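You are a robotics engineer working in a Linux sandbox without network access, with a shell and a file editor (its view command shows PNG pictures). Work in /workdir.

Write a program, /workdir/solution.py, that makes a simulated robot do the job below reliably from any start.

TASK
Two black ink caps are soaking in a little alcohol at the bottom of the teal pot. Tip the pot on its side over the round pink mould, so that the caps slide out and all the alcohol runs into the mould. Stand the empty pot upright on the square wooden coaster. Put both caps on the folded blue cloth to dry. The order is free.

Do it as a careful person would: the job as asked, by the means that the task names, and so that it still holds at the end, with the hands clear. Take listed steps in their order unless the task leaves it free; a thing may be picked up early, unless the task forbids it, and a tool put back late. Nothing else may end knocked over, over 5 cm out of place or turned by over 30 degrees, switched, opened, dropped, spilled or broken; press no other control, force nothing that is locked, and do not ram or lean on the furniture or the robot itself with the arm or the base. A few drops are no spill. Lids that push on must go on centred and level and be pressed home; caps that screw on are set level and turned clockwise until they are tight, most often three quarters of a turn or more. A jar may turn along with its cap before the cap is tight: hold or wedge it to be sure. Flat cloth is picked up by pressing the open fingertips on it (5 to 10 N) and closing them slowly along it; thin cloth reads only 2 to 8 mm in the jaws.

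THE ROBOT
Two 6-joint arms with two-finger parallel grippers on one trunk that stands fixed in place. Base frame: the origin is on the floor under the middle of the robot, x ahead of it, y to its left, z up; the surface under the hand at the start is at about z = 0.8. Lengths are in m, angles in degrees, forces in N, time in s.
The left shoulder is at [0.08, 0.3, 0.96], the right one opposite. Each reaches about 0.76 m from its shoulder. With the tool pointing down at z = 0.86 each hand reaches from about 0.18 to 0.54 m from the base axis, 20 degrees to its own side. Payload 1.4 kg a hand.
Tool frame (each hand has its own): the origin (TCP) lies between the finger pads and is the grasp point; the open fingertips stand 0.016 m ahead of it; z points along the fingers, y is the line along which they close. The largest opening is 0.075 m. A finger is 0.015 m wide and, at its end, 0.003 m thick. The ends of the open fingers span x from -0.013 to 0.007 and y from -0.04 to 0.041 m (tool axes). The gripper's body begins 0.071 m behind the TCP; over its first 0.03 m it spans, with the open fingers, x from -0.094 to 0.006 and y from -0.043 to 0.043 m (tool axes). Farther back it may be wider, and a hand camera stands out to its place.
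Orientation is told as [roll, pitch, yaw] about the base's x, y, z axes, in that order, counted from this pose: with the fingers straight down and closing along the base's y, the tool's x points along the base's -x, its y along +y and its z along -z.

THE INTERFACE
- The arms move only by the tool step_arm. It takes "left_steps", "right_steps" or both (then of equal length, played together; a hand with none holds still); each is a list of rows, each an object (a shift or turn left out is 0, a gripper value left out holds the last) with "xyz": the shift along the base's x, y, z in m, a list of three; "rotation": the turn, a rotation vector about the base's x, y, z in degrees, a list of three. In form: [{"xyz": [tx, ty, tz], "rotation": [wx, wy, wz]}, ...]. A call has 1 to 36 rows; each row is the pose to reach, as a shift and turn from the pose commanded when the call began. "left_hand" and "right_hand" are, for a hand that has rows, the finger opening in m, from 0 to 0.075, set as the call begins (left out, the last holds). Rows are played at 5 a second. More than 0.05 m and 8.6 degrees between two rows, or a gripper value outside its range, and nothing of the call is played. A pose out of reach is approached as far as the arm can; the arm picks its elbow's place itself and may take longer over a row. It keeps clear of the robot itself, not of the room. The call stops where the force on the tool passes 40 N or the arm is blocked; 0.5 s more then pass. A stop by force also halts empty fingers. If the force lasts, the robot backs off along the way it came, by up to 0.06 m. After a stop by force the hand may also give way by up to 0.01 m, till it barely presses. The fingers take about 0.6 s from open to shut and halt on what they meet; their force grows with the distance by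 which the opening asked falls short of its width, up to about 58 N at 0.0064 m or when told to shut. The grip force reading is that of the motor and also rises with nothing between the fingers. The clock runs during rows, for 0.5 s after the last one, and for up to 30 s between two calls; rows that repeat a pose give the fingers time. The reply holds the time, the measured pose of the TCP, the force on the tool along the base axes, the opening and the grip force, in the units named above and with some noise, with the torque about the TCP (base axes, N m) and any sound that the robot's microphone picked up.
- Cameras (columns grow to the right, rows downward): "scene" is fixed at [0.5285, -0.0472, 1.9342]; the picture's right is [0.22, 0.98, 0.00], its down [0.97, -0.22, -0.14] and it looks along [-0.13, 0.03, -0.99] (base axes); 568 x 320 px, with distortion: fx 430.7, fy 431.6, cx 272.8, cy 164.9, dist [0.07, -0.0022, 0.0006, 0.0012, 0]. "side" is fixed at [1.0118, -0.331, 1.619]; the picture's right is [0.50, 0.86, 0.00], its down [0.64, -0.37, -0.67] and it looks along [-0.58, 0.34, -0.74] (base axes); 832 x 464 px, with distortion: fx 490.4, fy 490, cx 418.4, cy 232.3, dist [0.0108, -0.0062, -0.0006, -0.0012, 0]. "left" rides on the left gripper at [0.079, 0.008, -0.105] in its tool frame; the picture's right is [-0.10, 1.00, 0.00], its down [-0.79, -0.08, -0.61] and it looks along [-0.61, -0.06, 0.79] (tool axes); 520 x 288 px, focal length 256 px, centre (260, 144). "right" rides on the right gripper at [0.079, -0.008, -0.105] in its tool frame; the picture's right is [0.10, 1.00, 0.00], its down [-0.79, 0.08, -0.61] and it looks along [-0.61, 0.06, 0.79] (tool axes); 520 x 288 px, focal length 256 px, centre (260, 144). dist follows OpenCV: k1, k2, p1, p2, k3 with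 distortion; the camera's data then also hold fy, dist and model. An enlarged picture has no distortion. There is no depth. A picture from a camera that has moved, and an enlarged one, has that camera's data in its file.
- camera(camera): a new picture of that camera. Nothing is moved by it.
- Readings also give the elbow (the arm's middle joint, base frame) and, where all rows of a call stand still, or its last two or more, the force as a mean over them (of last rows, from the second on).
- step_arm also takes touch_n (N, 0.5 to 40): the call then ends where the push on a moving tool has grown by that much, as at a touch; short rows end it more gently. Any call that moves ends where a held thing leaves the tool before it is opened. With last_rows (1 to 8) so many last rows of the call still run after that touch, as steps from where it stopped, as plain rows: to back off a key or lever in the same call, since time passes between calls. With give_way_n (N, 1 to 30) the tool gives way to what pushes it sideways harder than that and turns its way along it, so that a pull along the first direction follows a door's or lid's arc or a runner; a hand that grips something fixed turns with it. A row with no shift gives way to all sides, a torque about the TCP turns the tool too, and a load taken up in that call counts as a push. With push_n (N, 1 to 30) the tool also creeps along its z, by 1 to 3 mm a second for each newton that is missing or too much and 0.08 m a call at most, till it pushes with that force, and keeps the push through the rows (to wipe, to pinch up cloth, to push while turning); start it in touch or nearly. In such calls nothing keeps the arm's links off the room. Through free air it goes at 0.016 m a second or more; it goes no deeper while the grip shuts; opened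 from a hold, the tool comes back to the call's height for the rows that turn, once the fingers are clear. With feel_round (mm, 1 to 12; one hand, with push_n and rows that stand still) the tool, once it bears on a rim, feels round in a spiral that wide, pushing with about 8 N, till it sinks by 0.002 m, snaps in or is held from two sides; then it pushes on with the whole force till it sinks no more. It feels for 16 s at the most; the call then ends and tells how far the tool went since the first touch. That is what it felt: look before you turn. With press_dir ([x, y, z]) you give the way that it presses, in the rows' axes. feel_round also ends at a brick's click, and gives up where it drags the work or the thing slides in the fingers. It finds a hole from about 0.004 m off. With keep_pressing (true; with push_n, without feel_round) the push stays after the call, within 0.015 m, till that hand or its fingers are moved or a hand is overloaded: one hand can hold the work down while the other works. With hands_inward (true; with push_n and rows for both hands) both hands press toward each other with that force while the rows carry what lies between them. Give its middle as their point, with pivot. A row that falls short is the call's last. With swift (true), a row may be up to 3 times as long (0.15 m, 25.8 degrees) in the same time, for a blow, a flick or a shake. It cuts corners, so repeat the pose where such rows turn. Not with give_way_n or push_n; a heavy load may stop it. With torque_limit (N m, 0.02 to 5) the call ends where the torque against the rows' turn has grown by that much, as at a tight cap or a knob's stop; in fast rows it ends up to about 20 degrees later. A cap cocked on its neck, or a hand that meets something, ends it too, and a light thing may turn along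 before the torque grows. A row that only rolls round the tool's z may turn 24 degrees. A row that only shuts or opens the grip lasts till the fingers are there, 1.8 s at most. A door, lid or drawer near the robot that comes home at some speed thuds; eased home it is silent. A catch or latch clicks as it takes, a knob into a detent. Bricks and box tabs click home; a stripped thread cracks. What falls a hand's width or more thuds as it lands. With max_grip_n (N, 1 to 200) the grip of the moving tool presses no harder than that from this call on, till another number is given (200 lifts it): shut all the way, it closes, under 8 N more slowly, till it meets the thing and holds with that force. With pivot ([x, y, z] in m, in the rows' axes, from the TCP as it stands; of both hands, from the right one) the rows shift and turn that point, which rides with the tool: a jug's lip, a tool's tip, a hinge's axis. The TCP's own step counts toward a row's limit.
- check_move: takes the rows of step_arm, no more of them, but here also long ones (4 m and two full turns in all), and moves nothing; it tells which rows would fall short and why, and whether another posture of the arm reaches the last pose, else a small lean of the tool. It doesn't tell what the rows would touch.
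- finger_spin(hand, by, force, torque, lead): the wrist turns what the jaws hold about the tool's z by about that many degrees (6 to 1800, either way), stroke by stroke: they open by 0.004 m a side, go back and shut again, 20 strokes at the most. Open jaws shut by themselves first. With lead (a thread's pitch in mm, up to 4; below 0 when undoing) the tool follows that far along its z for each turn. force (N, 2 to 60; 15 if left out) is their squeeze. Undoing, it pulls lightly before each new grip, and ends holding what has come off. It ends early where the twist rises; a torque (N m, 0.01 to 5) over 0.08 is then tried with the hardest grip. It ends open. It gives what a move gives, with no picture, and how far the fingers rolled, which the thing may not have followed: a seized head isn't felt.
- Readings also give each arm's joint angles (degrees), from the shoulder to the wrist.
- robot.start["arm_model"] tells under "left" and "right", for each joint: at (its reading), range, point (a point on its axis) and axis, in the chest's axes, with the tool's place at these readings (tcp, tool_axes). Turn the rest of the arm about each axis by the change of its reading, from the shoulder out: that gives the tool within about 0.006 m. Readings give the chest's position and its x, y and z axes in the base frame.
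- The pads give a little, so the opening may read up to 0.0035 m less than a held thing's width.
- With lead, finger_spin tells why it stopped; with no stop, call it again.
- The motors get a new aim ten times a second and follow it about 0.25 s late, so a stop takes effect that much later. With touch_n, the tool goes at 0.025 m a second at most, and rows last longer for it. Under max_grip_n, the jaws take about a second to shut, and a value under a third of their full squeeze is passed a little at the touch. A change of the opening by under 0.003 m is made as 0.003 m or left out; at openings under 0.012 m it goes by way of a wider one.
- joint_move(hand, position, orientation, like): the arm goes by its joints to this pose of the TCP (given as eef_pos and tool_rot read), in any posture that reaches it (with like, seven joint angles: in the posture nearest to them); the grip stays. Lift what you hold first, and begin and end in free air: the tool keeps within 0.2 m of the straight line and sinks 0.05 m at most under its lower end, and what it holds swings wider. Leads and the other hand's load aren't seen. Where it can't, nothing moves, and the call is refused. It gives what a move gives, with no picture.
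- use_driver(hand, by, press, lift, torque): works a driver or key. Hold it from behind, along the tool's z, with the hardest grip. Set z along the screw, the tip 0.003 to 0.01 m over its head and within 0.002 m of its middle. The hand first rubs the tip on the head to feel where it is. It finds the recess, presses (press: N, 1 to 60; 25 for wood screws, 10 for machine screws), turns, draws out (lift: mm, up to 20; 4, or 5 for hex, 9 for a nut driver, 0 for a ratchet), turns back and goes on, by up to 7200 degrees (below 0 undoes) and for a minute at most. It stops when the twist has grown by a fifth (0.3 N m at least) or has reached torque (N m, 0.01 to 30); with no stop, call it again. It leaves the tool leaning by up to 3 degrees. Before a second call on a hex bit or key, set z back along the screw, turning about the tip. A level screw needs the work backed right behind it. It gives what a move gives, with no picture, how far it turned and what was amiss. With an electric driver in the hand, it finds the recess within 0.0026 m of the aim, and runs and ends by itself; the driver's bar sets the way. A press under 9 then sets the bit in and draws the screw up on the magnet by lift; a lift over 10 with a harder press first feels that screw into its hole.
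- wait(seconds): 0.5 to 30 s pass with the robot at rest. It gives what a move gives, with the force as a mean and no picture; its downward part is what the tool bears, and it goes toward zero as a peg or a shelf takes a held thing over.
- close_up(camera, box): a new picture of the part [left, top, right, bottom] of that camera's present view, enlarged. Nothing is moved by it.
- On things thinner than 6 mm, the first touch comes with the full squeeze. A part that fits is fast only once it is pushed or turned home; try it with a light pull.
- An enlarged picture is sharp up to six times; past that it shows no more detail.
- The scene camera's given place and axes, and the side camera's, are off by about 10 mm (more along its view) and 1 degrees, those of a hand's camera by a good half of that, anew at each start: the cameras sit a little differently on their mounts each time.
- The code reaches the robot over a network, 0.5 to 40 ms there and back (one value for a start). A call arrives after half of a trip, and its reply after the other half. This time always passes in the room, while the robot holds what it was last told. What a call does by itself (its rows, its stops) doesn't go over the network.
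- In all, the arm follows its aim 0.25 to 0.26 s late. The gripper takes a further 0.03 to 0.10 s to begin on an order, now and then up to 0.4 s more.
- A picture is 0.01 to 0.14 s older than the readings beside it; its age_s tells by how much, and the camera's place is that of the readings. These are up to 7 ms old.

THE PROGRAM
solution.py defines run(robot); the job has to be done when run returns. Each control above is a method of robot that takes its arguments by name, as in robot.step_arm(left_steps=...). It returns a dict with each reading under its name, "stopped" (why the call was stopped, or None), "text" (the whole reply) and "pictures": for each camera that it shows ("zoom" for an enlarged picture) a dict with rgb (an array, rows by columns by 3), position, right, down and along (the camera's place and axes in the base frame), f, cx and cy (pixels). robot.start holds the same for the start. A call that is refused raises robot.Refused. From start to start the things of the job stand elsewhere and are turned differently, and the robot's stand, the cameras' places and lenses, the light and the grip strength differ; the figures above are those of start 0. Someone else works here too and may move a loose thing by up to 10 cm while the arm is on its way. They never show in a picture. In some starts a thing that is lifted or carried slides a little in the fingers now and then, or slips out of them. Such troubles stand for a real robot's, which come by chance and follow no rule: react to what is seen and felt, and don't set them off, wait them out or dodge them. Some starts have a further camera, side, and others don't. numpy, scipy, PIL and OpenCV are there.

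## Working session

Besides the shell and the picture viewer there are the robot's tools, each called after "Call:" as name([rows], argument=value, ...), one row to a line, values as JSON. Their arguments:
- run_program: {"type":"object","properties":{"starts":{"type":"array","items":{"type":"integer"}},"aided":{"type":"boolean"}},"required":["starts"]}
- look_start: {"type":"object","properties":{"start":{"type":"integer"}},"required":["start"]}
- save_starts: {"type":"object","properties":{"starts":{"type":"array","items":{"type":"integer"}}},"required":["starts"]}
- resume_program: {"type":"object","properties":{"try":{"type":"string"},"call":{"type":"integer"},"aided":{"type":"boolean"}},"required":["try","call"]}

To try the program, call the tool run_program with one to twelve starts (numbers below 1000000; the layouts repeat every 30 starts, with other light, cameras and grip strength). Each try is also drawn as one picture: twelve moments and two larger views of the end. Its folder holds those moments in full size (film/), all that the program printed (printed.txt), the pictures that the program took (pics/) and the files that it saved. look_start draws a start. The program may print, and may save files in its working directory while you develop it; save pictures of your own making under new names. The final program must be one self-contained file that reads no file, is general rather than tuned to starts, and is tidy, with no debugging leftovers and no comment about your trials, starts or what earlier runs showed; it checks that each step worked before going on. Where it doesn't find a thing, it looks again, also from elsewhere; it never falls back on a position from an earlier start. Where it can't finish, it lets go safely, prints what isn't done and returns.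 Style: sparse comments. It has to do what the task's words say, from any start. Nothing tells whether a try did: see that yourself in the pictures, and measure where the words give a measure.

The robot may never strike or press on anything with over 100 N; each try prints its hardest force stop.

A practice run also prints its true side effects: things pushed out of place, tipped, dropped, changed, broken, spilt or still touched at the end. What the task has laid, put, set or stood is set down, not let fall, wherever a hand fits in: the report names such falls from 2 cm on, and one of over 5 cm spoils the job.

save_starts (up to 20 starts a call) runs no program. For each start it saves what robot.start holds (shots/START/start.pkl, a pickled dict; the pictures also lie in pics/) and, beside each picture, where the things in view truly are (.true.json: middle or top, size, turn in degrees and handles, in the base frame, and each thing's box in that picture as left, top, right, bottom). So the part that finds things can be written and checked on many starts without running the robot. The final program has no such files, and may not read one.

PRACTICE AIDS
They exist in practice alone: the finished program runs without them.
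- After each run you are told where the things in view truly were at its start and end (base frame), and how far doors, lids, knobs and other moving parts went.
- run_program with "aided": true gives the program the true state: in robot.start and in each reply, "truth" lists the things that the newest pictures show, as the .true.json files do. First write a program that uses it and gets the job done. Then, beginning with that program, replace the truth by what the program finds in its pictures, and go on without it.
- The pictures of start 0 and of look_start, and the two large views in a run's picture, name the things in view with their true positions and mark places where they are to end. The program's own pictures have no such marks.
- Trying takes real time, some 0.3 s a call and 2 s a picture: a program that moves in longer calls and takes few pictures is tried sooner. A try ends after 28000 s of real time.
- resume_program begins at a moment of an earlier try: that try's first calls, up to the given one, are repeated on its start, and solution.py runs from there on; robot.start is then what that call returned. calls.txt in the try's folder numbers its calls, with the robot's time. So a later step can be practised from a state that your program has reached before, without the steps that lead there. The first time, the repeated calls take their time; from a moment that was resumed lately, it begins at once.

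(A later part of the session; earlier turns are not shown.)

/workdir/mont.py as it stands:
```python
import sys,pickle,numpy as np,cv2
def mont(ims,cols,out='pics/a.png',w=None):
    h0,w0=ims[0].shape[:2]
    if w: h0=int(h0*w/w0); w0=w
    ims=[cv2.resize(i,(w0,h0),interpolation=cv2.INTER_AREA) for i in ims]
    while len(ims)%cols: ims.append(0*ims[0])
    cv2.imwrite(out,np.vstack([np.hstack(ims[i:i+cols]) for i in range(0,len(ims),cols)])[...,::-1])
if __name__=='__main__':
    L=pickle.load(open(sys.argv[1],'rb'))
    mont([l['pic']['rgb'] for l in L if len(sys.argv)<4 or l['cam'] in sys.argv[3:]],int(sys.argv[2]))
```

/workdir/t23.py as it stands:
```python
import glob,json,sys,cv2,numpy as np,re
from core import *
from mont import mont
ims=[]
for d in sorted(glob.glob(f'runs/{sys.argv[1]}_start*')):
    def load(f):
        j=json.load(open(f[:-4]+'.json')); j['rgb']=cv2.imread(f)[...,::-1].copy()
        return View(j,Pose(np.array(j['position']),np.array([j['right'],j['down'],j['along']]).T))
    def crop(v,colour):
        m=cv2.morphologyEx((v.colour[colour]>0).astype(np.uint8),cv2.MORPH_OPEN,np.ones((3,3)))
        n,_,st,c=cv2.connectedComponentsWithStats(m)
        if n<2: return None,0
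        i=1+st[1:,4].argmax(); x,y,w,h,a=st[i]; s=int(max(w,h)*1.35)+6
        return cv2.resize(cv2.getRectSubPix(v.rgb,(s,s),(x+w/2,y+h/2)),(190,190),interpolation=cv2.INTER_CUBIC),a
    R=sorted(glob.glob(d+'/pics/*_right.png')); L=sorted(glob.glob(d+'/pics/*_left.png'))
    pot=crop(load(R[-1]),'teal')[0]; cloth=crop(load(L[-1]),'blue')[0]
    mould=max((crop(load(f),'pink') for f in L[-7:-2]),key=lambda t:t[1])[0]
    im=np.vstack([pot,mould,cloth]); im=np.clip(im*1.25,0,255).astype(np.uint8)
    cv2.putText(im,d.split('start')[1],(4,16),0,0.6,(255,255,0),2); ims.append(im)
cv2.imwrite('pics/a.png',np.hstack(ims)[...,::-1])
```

View /workdir/pics/a.png

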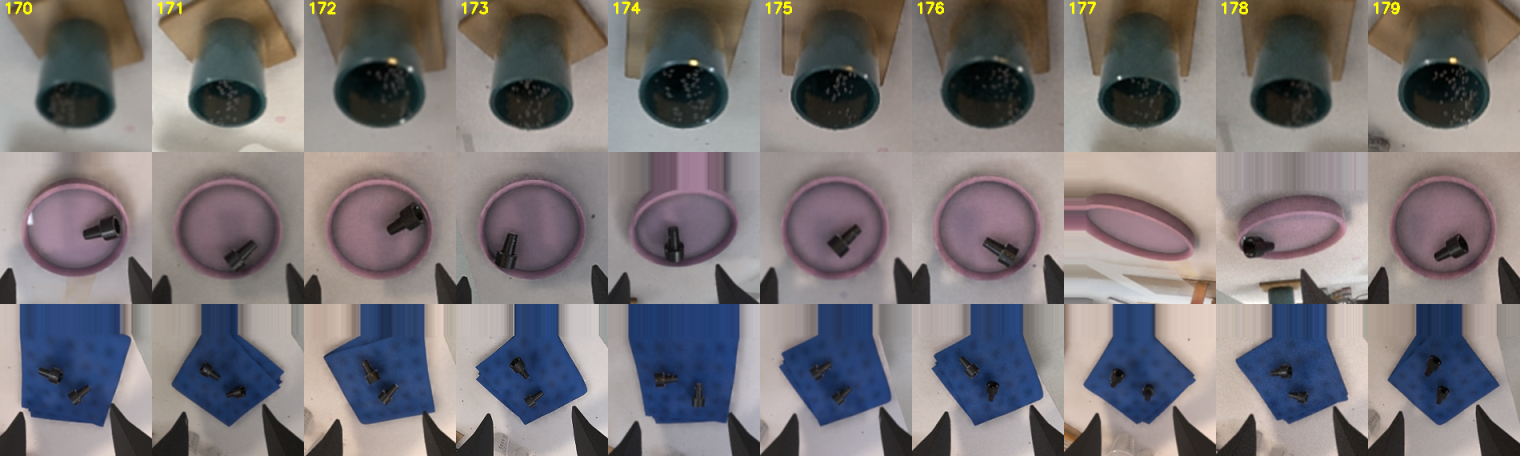

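View /workdir/pics/b.png

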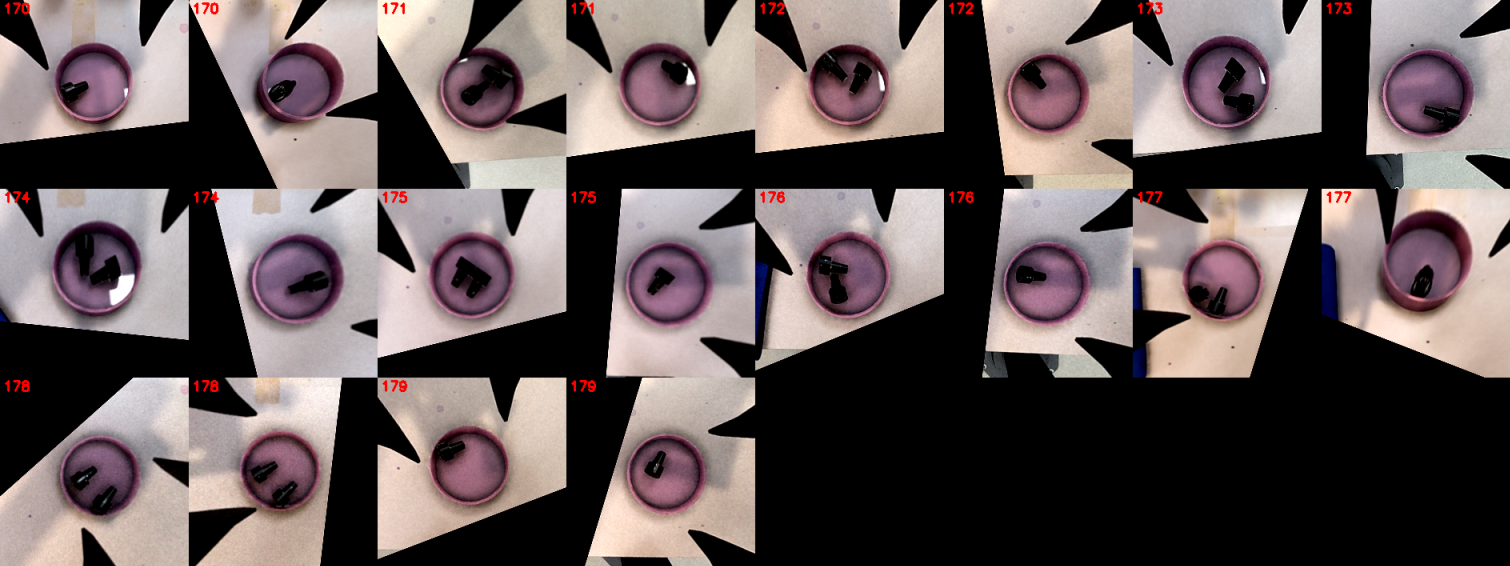

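Call:
run_program(starts=[180,181,182,183,184,185,186,187,188,189])

```text
start 180: the program ran to its end; ended at 431 s after 271 calls; force stops 0; side effects: none; picture: runs/050_start180/film.png
truly, at the start (base frame, m): tool pot middle [0.53, -0.05, 0.837], turned -90.0 degrees; coaster mould middle [0.466, 0.088, 0.807], turned -92.0 degrees; wooden coaster middle [0.565, -0.3, 0.806], turned 6.0 degrees; ink bottle cap middle [0.53, -0.063, 0.821], turned -90.0 degrees; folded cleaning cloth middle [0.468, 0.376, 0.81], turned -128.0 degrees; ink bottle cap middle [0.53, -0.037, 0.821], turned -90.0 degrees; ink bottle cap middle [0.665, -0.346, 0.873], turned -86.0 degrees; white ink bottle middle [0.665, -0.346, 0.843], turned -86.0 degrees; ink bottle cap middle [0.661, -0.401, 0.873], turned -71.0 degrees; mixing cup middle [0.665, 0.37, 0.833], turned -94.0 degrees; teal ink bottle middle [0.661, -0.401, 0.843], turned -71.0 degrees; ink bottle cap middle [0.661, -0.458, 0.873], turned -70.0 degrees; blue ink bottle middle [0.661, -0.458, 0.843], turned -70.0 degrees; mixing cup middle [0.675, 0.455, 0.833], turned -108.0 degrees; ink bottle cap middle [0.663, -0.519, 0.873], turned -89.0 degrees; purple ink bottle middle [0.663, -0.519, 0.843], turned -89.0 degrees
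truly, at the end (base frame, m): tool pot middle [0.567, -0.301, 0.849], turned -119.0 degrees; coaster mould middle [0.466, 0.088, 0.807], turned -92.0 degrees; wooden coaster middle [0.565, -0.3, 0.806], turned 6.0 degrees; ink bottle cap middle [0.471, 0.339, 0.829], turned 103.0 degrees; folded cleaning cloth middle [0.473, 0.376, 0.81], turned -129.0 degrees; ink bottle cap middle [0.486, 0.401, 0.829], turned 82.0 degrees; ink bottle cap middle [0.661, -0.458, 0.873], turned -70.0 degrees; ink bottle cap middle [0.661, -0.401, 0.873], turned -71.0 degrees; ink bottle cap middle [0.663, -0.519, 0.873], turned -89.0 degrees; mixing cup middle [0.665, 0.37, 0.833], turned -94.0 degrees; blue ink bottle middle [0.661, -0.458, 0.843], turned -70.0 degrees; mixing cup middle [0.675, 0.455, 0.833], turned -108.0 degrees; teal ink bottle middle [0.661, -0.401, 0.843], turned -71.0 degrees; ink bottle cap middle [0.665, -0.346, 0.873], turned -86.0 degrees; ink bottle cap middle [0.662, -0.576, 0.873], turned -106.0 degrees; purple ink bottle middle [0.663, -0.519, 0.843], turned -89.0 degrees
truly, parts that move: drive socket turns from 0 (shut) to 360 (open) degrees: 0 at the start, 0 to 0 on the way, 0 at the end; turner switch turns from -12 (shut) to 12 (open) degrees: -12 at the start, -12 to -12 on the way, -12 at the end
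Setback: the cap is not where it was.
Done.

start 181: the program ran to its end; ended at 406 s after 257 calls; force stops 0; side effects: none; picture: runs/050_start181/film.png
truly, at the start (base frame, m): tool pot middle [0.43, -0.05, 0.837], turned -90.0 degrees; coaster mould middle [0.411, 0.06, 0.807], turned -178.0 degrees; wooden coaster middle [0.444, -0.211, 0.806], turned 172.0 degrees; ink bottle cap middle [0.43, -0.063, 0.821], turned -90.0 degrees; folded cleaning cloth middle [0.38, 0.387, 0.81], turned -47.0 degrees; ink bottle cap middle [0.565, -0.346, 0.873], turned -86.0 degrees; white ink bottle middle [0.565, -0.346, 0.843], turned -86.0 degrees; ink bottle cap middle [0.561, -0.401, 0.873], turned -71.0 degrees; mixing cup middle [0.565, 0.37, 0.833], turned -94.0 degrees; teal ink bottle middle [0.561, -0.401, 0.843], turned -71.0 degrees; ink bottle cap middle [0.561, -0.458, 0.873], turned -70.0 degrees; blue ink bottle middle [0.561, -0.458, 0.843], turned -70.0 degrees; mixing cup middle [0.575, 0.455, 0.833], turned -108.0 degrees; red ink bottle middle [0.647, -0.373, 0.843], turned -89.0 degrees; ink bottle cap middle [0.563, -0.519, 0.873], turned -89.0 degrees; ink bottle cap middle [0.646, -0.429, 0.873], turned -69.0 degrees
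truly, at the end (base frame, m): tool pot middle [0.446, -0.208, 0.849], turned -91.0 degrees; coaster mould middle [0.411, 0.06, 0.807], turned -178.0 degrees; wooden coaster middle [0.444, -0.211, 0.806], turned 172.0 degrees; ink bottle cap middle [0.382, 0.411, 0.829], turned -81.0 degrees; folded cleaning cloth middle [0.38, 0.387, 0.81], turned -47.0 degrees; ink bottle cap middle [0.378, 0.353, 0.829], turned -1.0 degrees; ink bottle cap middle [0.561, -0.458, 0.873], turned -70.0 degrees; ink bottle cap middle [0.561, -0.401, 0.873], turned -71.0 degrees; ink bottle cap middle [0.563, -0.519, 0.873], turned -89.0 degrees; blue ink bottle middle [0.561, -0.458, 0.843], turned -70.0 degrees; ink bottle cap middle [0.565, -0.346, 0.873], turned -86.0 degrees; teal ink bottle middle [0.561, -0.401, 0.843], turned -71.0 degrees; ink bottle cap middle [0.562, -0.576, 0.873], turned -106.0 degrees; purple ink bottle middle [0.563, -0.519, 0.843], turned -89.0 degrees; white ink bottle middle [0.565, -0.346, 0.843], turned -86.0 degrees; mixing cup middle [0.575, 0.455, 0.833], turned -108.0 degrees
truly, parts that move: drive socket turns from 0 (shut) to 360 (open) degrees: 0 at the start, 0 to 0 on the way, 0 at the end; turner switch turns from -12 (shut) to 12 (open) degrees: -12 at the start, -12 to -12 on the way, -12 at the end
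Done.

start 182: the program ran to its end; ended at 471 s after 299 calls; force stops 0; side effects: none; picture: runs/050_start182/film.png
truly, at the start (base frame, m): tool pot middle [0.48, -0.05, 0.837], turned -90.0 degrees; coaster mould middle [0.403, 0.089, 0.807], turned -5.0 degrees; wooden coaster middle [0.483, -0.204, 0.806], turned -1.0 degrees; folded cleaning cloth middle [0.407, 0.316, 0.81], turned -1.0 degrees; ink bottle cap middle [0.615, -0.346, 0.873], turned -86.0 degrees; white ink bottle middle [0.615, -0.346, 0.843], turned -86.0 degrees; mixing cup middle [0.615, 0.37, 0.833], turned -94.0 degrees; ink bottle cap middle [0.611, -0.401, 0.873], turned -71.0 degrees; teal ink bottle middle [0.611, -0.401, 0.843], turned -71.0 degrees; ink bottle cap middle [0.611, -0.458, 0.873], turned -70.0 degrees; blue ink bottle middle [0.611, -0.458, 0.843], turned -70.0 degrees; mixing cup middle [0.625, 0.455, 0.833], turned -108.0 degrees; ink bottle cap middle [0.613, -0.519, 0.873], turned -89.0 degrees; red ink bottle middle [0.697, -0.373, 0.843], turned -89.0 degrees; purple ink bottle middle [0.613, -0.519, 0.843], turned -89.0 degrees; ink bottle cap middle [0.696, -0.429, 0.873], turned -69.0 degrees
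truly, at the end (base frame, m): tool pot middle [0.486, -0.203, 0.849], turned -94.0 degrees; coaster mould middle [0.401, 0.09, 0.807], turned -5.0 degrees; wooden coaster middle [0.483, -0.204, 0.806], turned -1.0 degrees; ink bottle cap middle [0.404, 0.337, 0.837], turned 141.0 degrees; folded cleaning cloth middle [0.407, 0.316, 0.81], turned -1.0 degrees; ink bottle cap middle [0.399, 0.285, 0.829], turned -170.0 degrees; ink bottle cap middle [0.611, -0.458, 0.873], turned -70.0 degrees; ink bottle cap middle [0.611, -0.401, 0.873], turned -71.0 degrees; ink bottle cap middle [0.613, -0.519, 0.873], turned -89.0 degrees; blue ink bottle middle [0.611, -0.458, 0.843], turned -70.0 degrees; ink bottle cap middle [0.615, -0.346, 0.873], turned -86.0 degrees; teal ink bottle middle [0.611, -0.401, 0.843], turned -71.0 degrees; ink bottle cap middle [0.612, -0.576, 0.873], turned -106.0 degrees; purple ink bottle middle [0.613, -0.519, 0.843], turned -89.0 degrees; white ink bottle middle [0.615, -0.346, 0.843], turned -86.0 degrees; mixing cup middle [0.625, 0.455, 0.833], turned -108.0 degrees
truly, parts that move: drive socket turns from 0 (shut) to 360 (open) degrees: 0 at the start, 0 to 0 on the way, 0 at the end; turner switch turns from -12 (shut) to 12 (open) degrees: -12 at the start, -12 to -12 on the way, -12 at the end
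Setback: something slipped out of the right hand.
Done.

start 183: the program ran to its end; ended at 406 s after 257 calls; force stops 0; side effects: none; picture: runs/050_start183/film.png
truly, at the start (base frame, m): tool pot middle [0.53, -0.1, 0.837], turned -90.0 degrees; coaster mould middle [0.46, 0.006, 0.807], turned -3.0 degrees; wooden coaster middle [0.475, -0.245, 0.806], turned 103.0 degrees; ink bottle cap middle [0.53, -0.113, 0.821], turned -90.0 degrees; folded cleaning cloth middle [0.477, 0.246, 0.81], turned 14.0 degrees; ink bottle cap middle [0.53, -0.087, 0.821], turned -90.0 degrees; mixing cup middle [0.665, 0.32, 0.833], turned -94.0 degrees; ink bottle cap middle [0.665, -0.396, 0.873], turned -86.0 degrees; white ink bottle middle [0.665, -0.396, 0.843], turned -86.0 degrees; ink bottle cap middle [0.661, -0.451, 0.873], turned -71.0 degrees; mixing cup middle [0.675, 0.405, 0.833], turned -108.0 degrees; teal ink bottle middle [0.661, -0.451, 0.843], turned -71.0 degrees; ink bottle cap middle [0.661, -0.508, 0.873], turned -70.0 degrees; blue ink bottle middle [0.661, -0.508, 0.843], turned -70.0 degrees; red ink bottle middle [0.747, -0.423, 0.843], turned -89.0 degrees; ink bottle cap middle [0.663, -0.569, 0.873], turned -89.0 degrees
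truly, at the end (base frame, m): tool pot middle [0.478, -0.245, 0.849], turned -122.0 degrees; coaster mould middle [0.46, 0.006, 0.807], turned -3.0 degrees; wooden coaster middle [0.475, -0.245, 0.806], turned 103.0 degrees; ink bottle cap middle [0.471, 0.275, 0.829], turned 90.0 degrees; folded cleaning cloth middle [0.477, 0.246, 0.81], turned 14.0 degrees; ink bottle cap middle [0.463, 0.215, 0.829], turned 26.0 degrees; ink bottle cap middle [0.661, -0.451, 0.873], turned -71.0 degrees; ink bottle cap middle [0.661, -0.508, 0.873], turned -70.0 degrees; ink bottle cap middle [0.665, -0.396, 0.873], turned -86.0 degrees; teal ink bottle middle [0.661, -0.451, 0.843], turned -71.0 degrees; blue ink bottle middle [0.661, -0.508, 0.843], turned -70.0 degrees; white ink bottle middle [0.665, -0.396, 0.843], turned -86.0 degrees; ink bottle cap middle [0.663, -0.569, 0.873], turned -89.0 degrees; purple ink bottle middle [0.663, -0.569, 0.843], turned -89.0 degrees; mixing cup middle [0.675, 0.405, 0.833], turned -108.0 degrees; ink bottle cap middle [0.662, -0.626, 0.873], turned -106.0 degrees
truly, parts that move: drive socket turns from 0 (shut) to 360 (open) degrees: 0 at the start, 0 to 0 on the way, 0 at the end; turner switch turns from -12 (shut) to 12 (open) degrees: -12 at the start, -12 to -12 on the way, -12 at the end
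Done.

start 184: the program ran to its end; ended at 460 s after 290 calls; force stops 0; side effects: none; picture: runs/050_start184/film.png
truly, at the start (base frame, m): tool pot middle [0.43, -0.05, 0.837], turned -90.0 degrees; coaster mould middle [0.385, 0.065, 0.807], turned -16.0 degrees; wooden coaster middle [0.382, -0.251, 0.806], turned -168.0 degrees; ink bottle cap middle [0.43, -0.063, 0.821], turned -90.0 degrees; folded cleaning cloth middle [0.354, 0.322, 0.81], turned -49.0 degrees; ink bottle cap middle [0.43, -0.037, 0.821], turned -90.0 degrees; ink bottle cap middle [0.565, -0.346, 0.873], turned -86.0 degrees; white ink bottle middle [0.565, -0.346, 0.843], turned -86.0 degrees; mixing cup middle [0.565, 0.37, 0.833], turned -94.0 degrees; ink bottle cap middle [0.561, -0.401, 0.873], turned -71.0 degrees; teal ink bottle middle [0.561, -0.401, 0.843], turned -71.0 degrees; ink bottle cap middle [0.561, -0.458, 0.873], turned -70.0 degrees; blue ink bottle middle [0.561, -0.458, 0.843], turned -70.0 degrees; mixing cup middle [0.575, 0.455, 0.833], turned -108.0 degrees; red ink bottle middle [0.647, -0.373, 0.843], turned -89.0 degrees; ink bottle cap middle [0.563, -0.519, 0.873], turned -89.0 degrees
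truly, at the end (base frame, m): tool pot middle [0.388, -0.252, 0.849], turned -93.0 degrees; coaster mould middle [0.385, 0.065, 0.807], turned -16.0 degrees; wooden coaster middle [0.382, -0.251, 0.806], turned -168.0 degrees; ink bottle cap middle [0.348, 0.339, 0.829], turned -4.0 degrees; folded cleaning cloth middle [0.354, 0.322, 0.81], turned -49.0 degrees; ink bottle cap middle [0.36, 0.289, 0.829], turned 27.0 degrees; ink bottle cap middle [0.561, -0.458, 0.873], turned -70.0 degrees; ink bottle cap middle [0.561, -0.401, 0.873], turned -71.0 degrees; ink bottle cap middle [0.563, -0.519, 0.873], turned -89.0 degrees; blue ink bottle middle [0.561, -0.458, 0.843], turned -70.0 degrees; ink bottle cap middle [0.565, -0.346, 0.873], turned -86.0 degrees; teal ink bottle middle [0.561, -0.401, 0.843], turned -71.0 degrees; purple ink bottle middle [0.563, -0.519, 0.843], turned -89.0 degrees; ink bottle cap middle [0.562, -0.576, 0.873], turned -106.0 degrees; white ink bottle middle [0.565, -0.346, 0.843], turned -86.0 degrees; mixing cup middle [0.575, 0.455, 0.833], turned -108.0 degrees
truly, parts that move: drive socket turns from 0 (shut) to 360 (open) degrees: 0 at the start, 0 to 0 on the way, 0 at the end; turner switch turns from -12 (shut) to 12 (open) degrees: -12 at the start, -12 to -12 on the way, -12 at the end
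Done.

start 185: the program ran to its end; ended at 429 s after 262 calls; force stops 0; side effects: none; picture: runs/050_start185/film.png
truly, at the start (base frame, m): tool pot middle [0.48, -0.1, 0.837], turned -90.0 degrees; coaster mould middle [0.48, 0.012, 0.807], turned 105.0 degrees; wooden coaster middle [0.415, -0.238, 0.806], turned -13.0 degrees; ink bottle cap middle [0.48, -0.113, 0.821], turned -90.0 degrees; folded cleaning cloth middle [0.381, 0.33, 0.81], turned 95.0 degrees; ink bottle cap middle [0.48, -0.087, 0.821], turned -90.0 degrees; mixing cup middle [0.615, 0.32, 0.833], turned -94.0 degrees; ink bottle cap middle [0.615, -0.396, 0.873], turned -86.0 degrees; white ink bottle middle [0.615, -0.396, 0.843], turned -86.0 degrees; mixing cup middle [0.625, 0.405, 0.833], turned -108.0 degrees; ink bottle cap middle [0.611, -0.451, 0.873], turned -71.0 degrees; teal ink bottle middle [0.611, -0.451, 0.843], turned -71.0 degrees; ink bottle cap middle [0.611, -0.508, 0.873], turned -70.0 degrees; blue ink bottle middle [0.611, -0.508, 0.843], turned -70.0 degrees; red ink bottle middle [0.697, -0.423, 0.843], turned -89.0 degrees; ink bottle cap middle [0.613, -0.569, 0.873], turned -89.0 degrees
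truly, at the end (base frame, m): tool pot middle [0.419, -0.234, 0.849], turned -73.0 degrees; coaster mould middle [0.48, 0.012, 0.807], turned 105.0 degrees; wooden coaster middle [0.415, -0.238, 0.806], turned -13.0 degrees; ink bottle cap middle [0.383, 0.294, 0.829], turned 0.0 degrees; folded cleaning cloth middle [0.381, 0.33, 0.81], turned 95.0 degrees; ink bottle cap middle [0.375, 0.351, 0.829], turned 83.0 degrees; ink bottle cap middle [0.611, -0.451, 0.873], turned -71.0 degrees; ink bottle cap middle [0.611, -0.508, 0.873], turned -70.0 degrees; ink bottle cap middle [0.615, -0.396, 0.873], turned -86.0 degrees; teal ink bottle middle [0.611, -0.451, 0.843], turned -71.0 degrees; blue ink bottle middle [0.611, -0.508, 0.843], turned -70.0 degrees; white ink bottle middle [0.615, -0.396, 0.843], turned -86.0 degrees; ink bottle cap middle [0.613, -0.569, 0.873], turned -89.0 degrees; mixing cup middle [0.625, 0.405, 0.833], turned -108.0 degrees; purple ink bottle middle [0.613, -0.569, 0.843], turned -89.0 degrees; ink bottle cap middle [0.612, -0.626, 0.873], turned -106.0 degrees
truly, parts that move: drive socket turns from 0 (shut) to 360 (open) degrees: 0 at the start, 0 to 0 on the way, 0 at the end; turner switch turns from -12 (shut) to 12 (open) degrees: -12 at the start, -12 to -12 on the way, -12 at the end
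Done.

start 186: the program ran to its end; ended at 493 s after 301 calls; force stops 0; side effects: none; picture: runs/050_start186/film.png
truly, at the start (base frame, m): tool pot middle [0.48, -0.1, 0.837], turned -90.0 degrees; coaster mould middle [0.463, 0.071, 0.807], turned -155.0 degrees; wooden coaster middle [0.432, -0.258, 0.806], turned 20.0 degrees; ink bottle cap middle [0.48, -0.113, 0.821], turned -90.0 degrees; folded cleaning cloth middle [0.409, 0.272, 0.81], turned 179.0 degrees; ink bottle cap middle [0.48, -0.087, 0.821], turned -90.0 degrees; mixing cup middle [0.615, 0.32, 0.833], turned -94.0 degrees; ink bottle cap middle [0.615, -0.396, 0.873], turned -86.0 degrees; white ink bottle middle [0.615, -0.396, 0.843], turned -86.0 degrees; mixing cup middle [0.625, 0.405, 0.833], turned -108.0 degrees; ink bottle cap middle [0.611, -0.451, 0.873], turned -71.0 degrees; teal ink bottle middle [0.611, -0.451, 0.843], turned -71.0 degrees; ink bottle cap middle [0.611, -0.508, 0.873], turned -70.0 degrees; blue ink bottle middle [0.611, -0.508, 0.843], turned -70.0 degrees; red ink bottle middle [0.697, -0.423, 0.843], turned -89.0 degrees; ink bottle cap middle [0.613, -0.569, 0.873], turned -89.0 degrees
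truly, at the end (base frame, m): tool pot middle [0.434, -0.259, 0.849], turned -86.0 degrees; coaster mould middle [0.463, 0.071, 0.807], turned -155.0 degrees; wooden coaster middle [0.432, -0.258, 0.806], turned 20.0 degrees; ink bottle cap middle [0.418, 0.231, 0.829], turned -180.0 degrees; folded cleaning cloth middle [0.409, 0.272, 0.81], turned 178.0 degrees; ink bottle cap middle [0.403, 0.293, 0.829], turned -141.0 degrees; ink bottle cap middle [0.611, -0.451, 0.873], turned -71.0 degrees; ink bottle cap middle [0.611, -0.508, 0.873], turned -70.0 degrees; ink bottle cap middle [0.615, -0.396, 0.873], turned -86.0 degrees; teal ink bottle middle [0.611, -0.451, 0.843], turned -71.0 degrees; blue ink bottle middle [0.611, -0.508, 0.843], turned -70.0 degrees; white ink bottle middle [0.615, -0.396, 0.843], turned -86.0 degrees; ink bottle cap middle [0.613, -0.569, 0.873], turned -89.0 degrees; purple ink bottle middle [0.613, -0.569, 0.843], turned -89.0 degrees; mixing cup middle [0.625, 0.405, 0.833], turned -108.0 degrees; ink bottle cap middle [0.612, -0.626, 0.873], turned -106.0 degrees
truly, parts that move: drive socket turns from 0 (shut) to 360 (open) degrees: 0 at the start, 0 to 0 on the way, 0 at the end; turner switch turns from -12 (shut) to 12 (open) degrees: -12 at the start, -12 to -12 on the way, -12 at the end
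Done.

start 187: the program ran to its end; ended at 464 s after 293 calls; force stops 0; side effects: none; picture: runs/050_start187/film.png
truly, at the start (base frame, m): tool pot middle [0.53, -0.05, 0.837], turned -90.0 degrees; coaster mould middle [0.517, 0.076, 0.807], turned 117.0 degrees; wooden coaster middle [0.53, -0.189, 0.806], turned 72.0 degrees; folded cleaning cloth middle [0.459, 0.399, 0.81], turned -13.0 degrees; ink bottle cap middle [0.665, -0.346, 0.873], turned -86.0 degrees; white ink bottle middle [0.665, -0.346, 0.843], turned -86.0 degrees; mixing cup middle [0.665, 0.37, 0.833], turned -94.0 degrees; ink bottle cap middle [0.661, -0.401, 0.873], turned -71.0 degrees; teal ink bottle middle [0.661, -0.401, 0.843], turned -71.0 degrees; ink bottle cap middle [0.661, -0.458, 0.873], turned -70.0 degrees; blue ink bottle middle [0.661, -0.458, 0.843], turned -70.0 degrees; mixing cup middle [0.675, 0.455, 0.833], turned -108.0 degrees; ink bottle cap middle [0.663, -0.519, 0.873], turned -89.0 degrees; purple ink bottle middle [0.663, -0.519, 0.843], turned -89.0 degrees; red ink bottle middle [0.747, -0.373, 0.843], turned -89.0 degrees; ink bottle cap middle [0.746, -0.429, 0.873], turned -69.0 degrees
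truly, at the end (base frame, m): tool pot middle [0.531, -0.187, 0.849], turned -104.0 degrees; coaster mould middle [0.519, 0.078, 0.807], turned 118.0 degrees; wooden coaster middle [0.53, -0.189, 0.806], turned 72.0 degrees; ink bottle cap middle [0.47, 0.369, 0.829], turned -136.0 degrees; folded cleaning cloth middle [0.459, 0.399, 0.81], turned -13.0 degrees; ink bottle cap middle [0.465, 0.42, 0.829], turned -133.0 degrees; ink bottle cap middle [0.661, -0.458, 0.873], turned -70.0 degrees; ink bottle cap middle [0.661, -0.401, 0.873], turned -71.0 degrees; ink bottle cap middle [0.663, -0.519, 0.873], turned -89.0 degrees; mixing cup middle [0.665, 0.37, 0.833], turned -94.0 degrees; mixing cup middle [0.675, 0.455, 0.833], turned -108.0 degrees; blue ink bottle middle [0.661, -0.458, 0.843], turned -70.0 degrees; teal ink bottle middle [0.661, -0.401, 0.843], turned -71.0 degrees; ink bottle cap middle [0.665, -0.346, 0.873], turned -86.0 degrees; ink bottle cap middle [0.662, -0.576, 0.873], turned -106.0 degrees; purple ink bottle middle [0.663, -0.519, 0.843], turned -89.0 degrees
truly, parts that move: drive socket turns from 0 (shut) to 360 (open) degrees: 0 at the start, 0 to 0 on the way, 0 at the end; turner switch turns from -12 (shut) to 12 (open) degrees: -12 at the start, -12 to -12 on the way, -12 at the end
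Done.

start 188: the program ran to its end; ended at 464 s after 285 calls; force stops 0; side effects: none; picture: runs/050_start188/film.png
truly, at the start (base frame, m): tool pot middle [0.53, -0.05, 0.837], turned -90.0 degrees; coaster mould middle [0.439, 0.124, 0.807], turned 11.0 degrees; wooden coaster middle [0.515, -0.288, 0.806], turned 54.0 degrees; ink bottle cap middle [0.53, -0.063, 0.821], turned -90.0 degrees; folded cleaning cloth middle [0.48, 0.376, 0.81], turned 113.0 degrees; ink bottle cap middle [0.53, -0.037, 0.821], turned -90.0 degrees; ink bottle cap middle [0.665, -0.346, 0.873], turned -86.0 degrees; white ink bottle middle [0.665, -0.346, 0.843], turned -86.0 degrees; ink bottle cap middle [0.661, -0.401, 0.873], turned -71.0 degrees; mixing cup middle [0.665, 0.37, 0.833], turned -94.0 degrees; teal ink bottle middle [0.661, -0.401, 0.843], turned -71.0 degrees; ink bottle cap middle [0.661, -0.458, 0.873], turned -70.0 degrees; blue ink bottle middle [0.661, -0.458, 0.843], turned -70.0 degrees; mixing cup middle [0.675, 0.455, 0.833], turned -108.0 degrees; ink bottle cap middle [0.663, -0.519, 0.873], turned -89.0 degrees; purple ink bottle middle [0.663, -0.519, 0.843], turned -89.0 degrees
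truly, at the end (base frame, m): tool pot middle [0.523, -0.285, 0.849], turned -117.0 degrees; coaster mould middle [0.439, 0.124, 0.807], turned 11.0 degrees; wooden coaster middle [0.515, -0.288, 0.806], turned 54.0 degrees; ink bottle cap middle [0.473, 0.395, 0.829], turned 25.0 degrees; folded cleaning cloth middle [0.48, 0.376, 0.81], turned 113.0 degrees; ink bottle cap middle [0.49, 0.342, 0.829], turned 80.0 degrees; ink bottle cap middle [0.661, -0.458, 0.873], turned -70.0 degrees; ink bottle cap middle [0.661, -0.401, 0.873], turned -71.0 degrees; ink bottle cap middle [0.663, -0.519, 0.873], turned -89.0 degrees; blue ink bottle middle [0.661, -0.458, 0.843], turned -70.0 degrees; teal ink bottle middle [0.661, -0.401, 0.843], turned -71.0 degrees; ink bottle cap middle [0.665, -0.346, 0.873], turned -86.0 degrees; purple ink bottle middle [0.663, -0.519, 0.843], turned -89.0 degrees; ink bottle cap middle [0.662, -0.576, 0.873], turned -106.0 degrees; white ink bottle middle [0.665, -0.346, 0.843], turned -86.0 degrees; pink ink bottle middle [0.662, -0.576, 0.843], turned -106.0 degrees
truly, parts that move: drive socket turns from 0 (shut) to 360 (open) degrees: 0 at the start, 0 to 0 on the way, 0 at the end; turner switch turns from -12 (shut) to 12 (open) degrees: -12 at the start, -12 to -12 on the way, -12 at the end
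Done.

start 189: the program ran to its end; ended at 495 s after 299 calls; force stops 0; side effects: none; picture: runs/050_start189/film.png
truly, at the start (base frame, m): tool pot middle [0.53, -0.1, 0.837], turned -90.0 degrees; coaster mould middle [0.453, 0.027, 0.807], turned 163.0 degrees; wooden coaster middle [0.456, -0.22, 0.806], turned 153.0 degrees; folded cleaning cloth middle [0.45, 0.259, 0.81], turned 103.0 degrees; ink bottle cap middle [0.53, -0.087, 0.821], turned -90.0 degrees; mixing cup middle [0.665, 0.32, 0.833], turned -94.0 degrees; ink bottle cap middle [0.665, -0.396, 0.873], turned -86.0 degrees; white ink bottle middle [0.665, -0.396, 0.843], turned -86.0 degrees; mixing cup middle [0.675, 0.405, 0.833], turned -108.0 degrees; ink bottle cap middle [0.661, -0.451, 0.873], turned -71.0 degrees; teal ink bottle middle [0.661, -0.451, 0.843], turned -71.0 degrees; ink bottle cap middle [0.661, -0.508, 0.873], turned -70.0 degrees; blue ink bottle middle [0.661, -0.508, 0.843], turned -70.0 degrees; red ink bottle middle [0.747, -0.423, 0.843], turned -89.0 degrees; ink bottle cap middle [0.663, -0.569, 0.873], turned -89.0 degrees; sponge middle [0.67, 0.56, 0.816]
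truly, at the end (base frame, m): tool pot middle [0.461, -0.223, 0.849], turned -69.0 degrees; coaster mould middle [0.452, 0.025, 0.807], turned 163.0 degrees; wooden coaster middle [0.456, -0.22, 0.806], turned 153.0 degrees; ink bottle cap middle [0.446, 0.28, 0.829], turned -85.0 degrees; folded cleaning cloth middle [0.45, 0.259, 0.81], turned 103.0 degrees; ink bottle cap middle [0.444, 0.224, 0.829], turned 87.0 degrees; ink bottle cap middle [0.661, -0.451, 0.873], turned -71.0 degrees; ink bottle cap middle [0.661, -0.508, 0.873], turned -70.0 degrees; ink bottle cap middle [0.665, -0.396, 0.873], turned -86.0 degrees; mixing cup middle [0.675, 0.405, 0.833], turned -108.0 degrees; teal ink bottle middle [0.661, -0.451, 0.843], turned -71.0 degrees; blue ink bottle middle [0.661, -0.508, 0.843], turned -70.0 degrees; mixing cup middle [0.665, 0.32, 0.833], turned -94.0 degrees; white ink bottle middle [0.665, -0.396, 0.843], turned -86.0 degrees; ink bottle cap middle [0.663, -0.569, 0.873], turned -89.0 degrees; sponge middle [0.67, 0.56, 0.816]
truly, parts that move: drive socket turns from 0 (shut) to 360 (open) degrees: 0 at the start, 0 to 0 on the way, 0 at the end; turner switch turns from -12 (shut) to 12 (open) degrees: -12 at the start, -12 to -12 on the way, -12 at the end
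Done.
```

```bash
cd /workdir && python3 t23.py 050; python3 t27.py 050; python3 - <<'EOF'
import cv2,numpy as np
a,b=[cv2.imread(f'pics/{n}.png') for n in 'ab']
a=cv2.resize(a,(b.shape[1],int(a.shape[0]*b.shape[1]/a.shape[1])))
cv2.imwrite('pics/a.png',cv2.resize(np.vstack([a,b]),None,fx=0.8,fy=0.8,interpolation=cv2.INTER_AREA))
EOF
```

```text
(no output)
```

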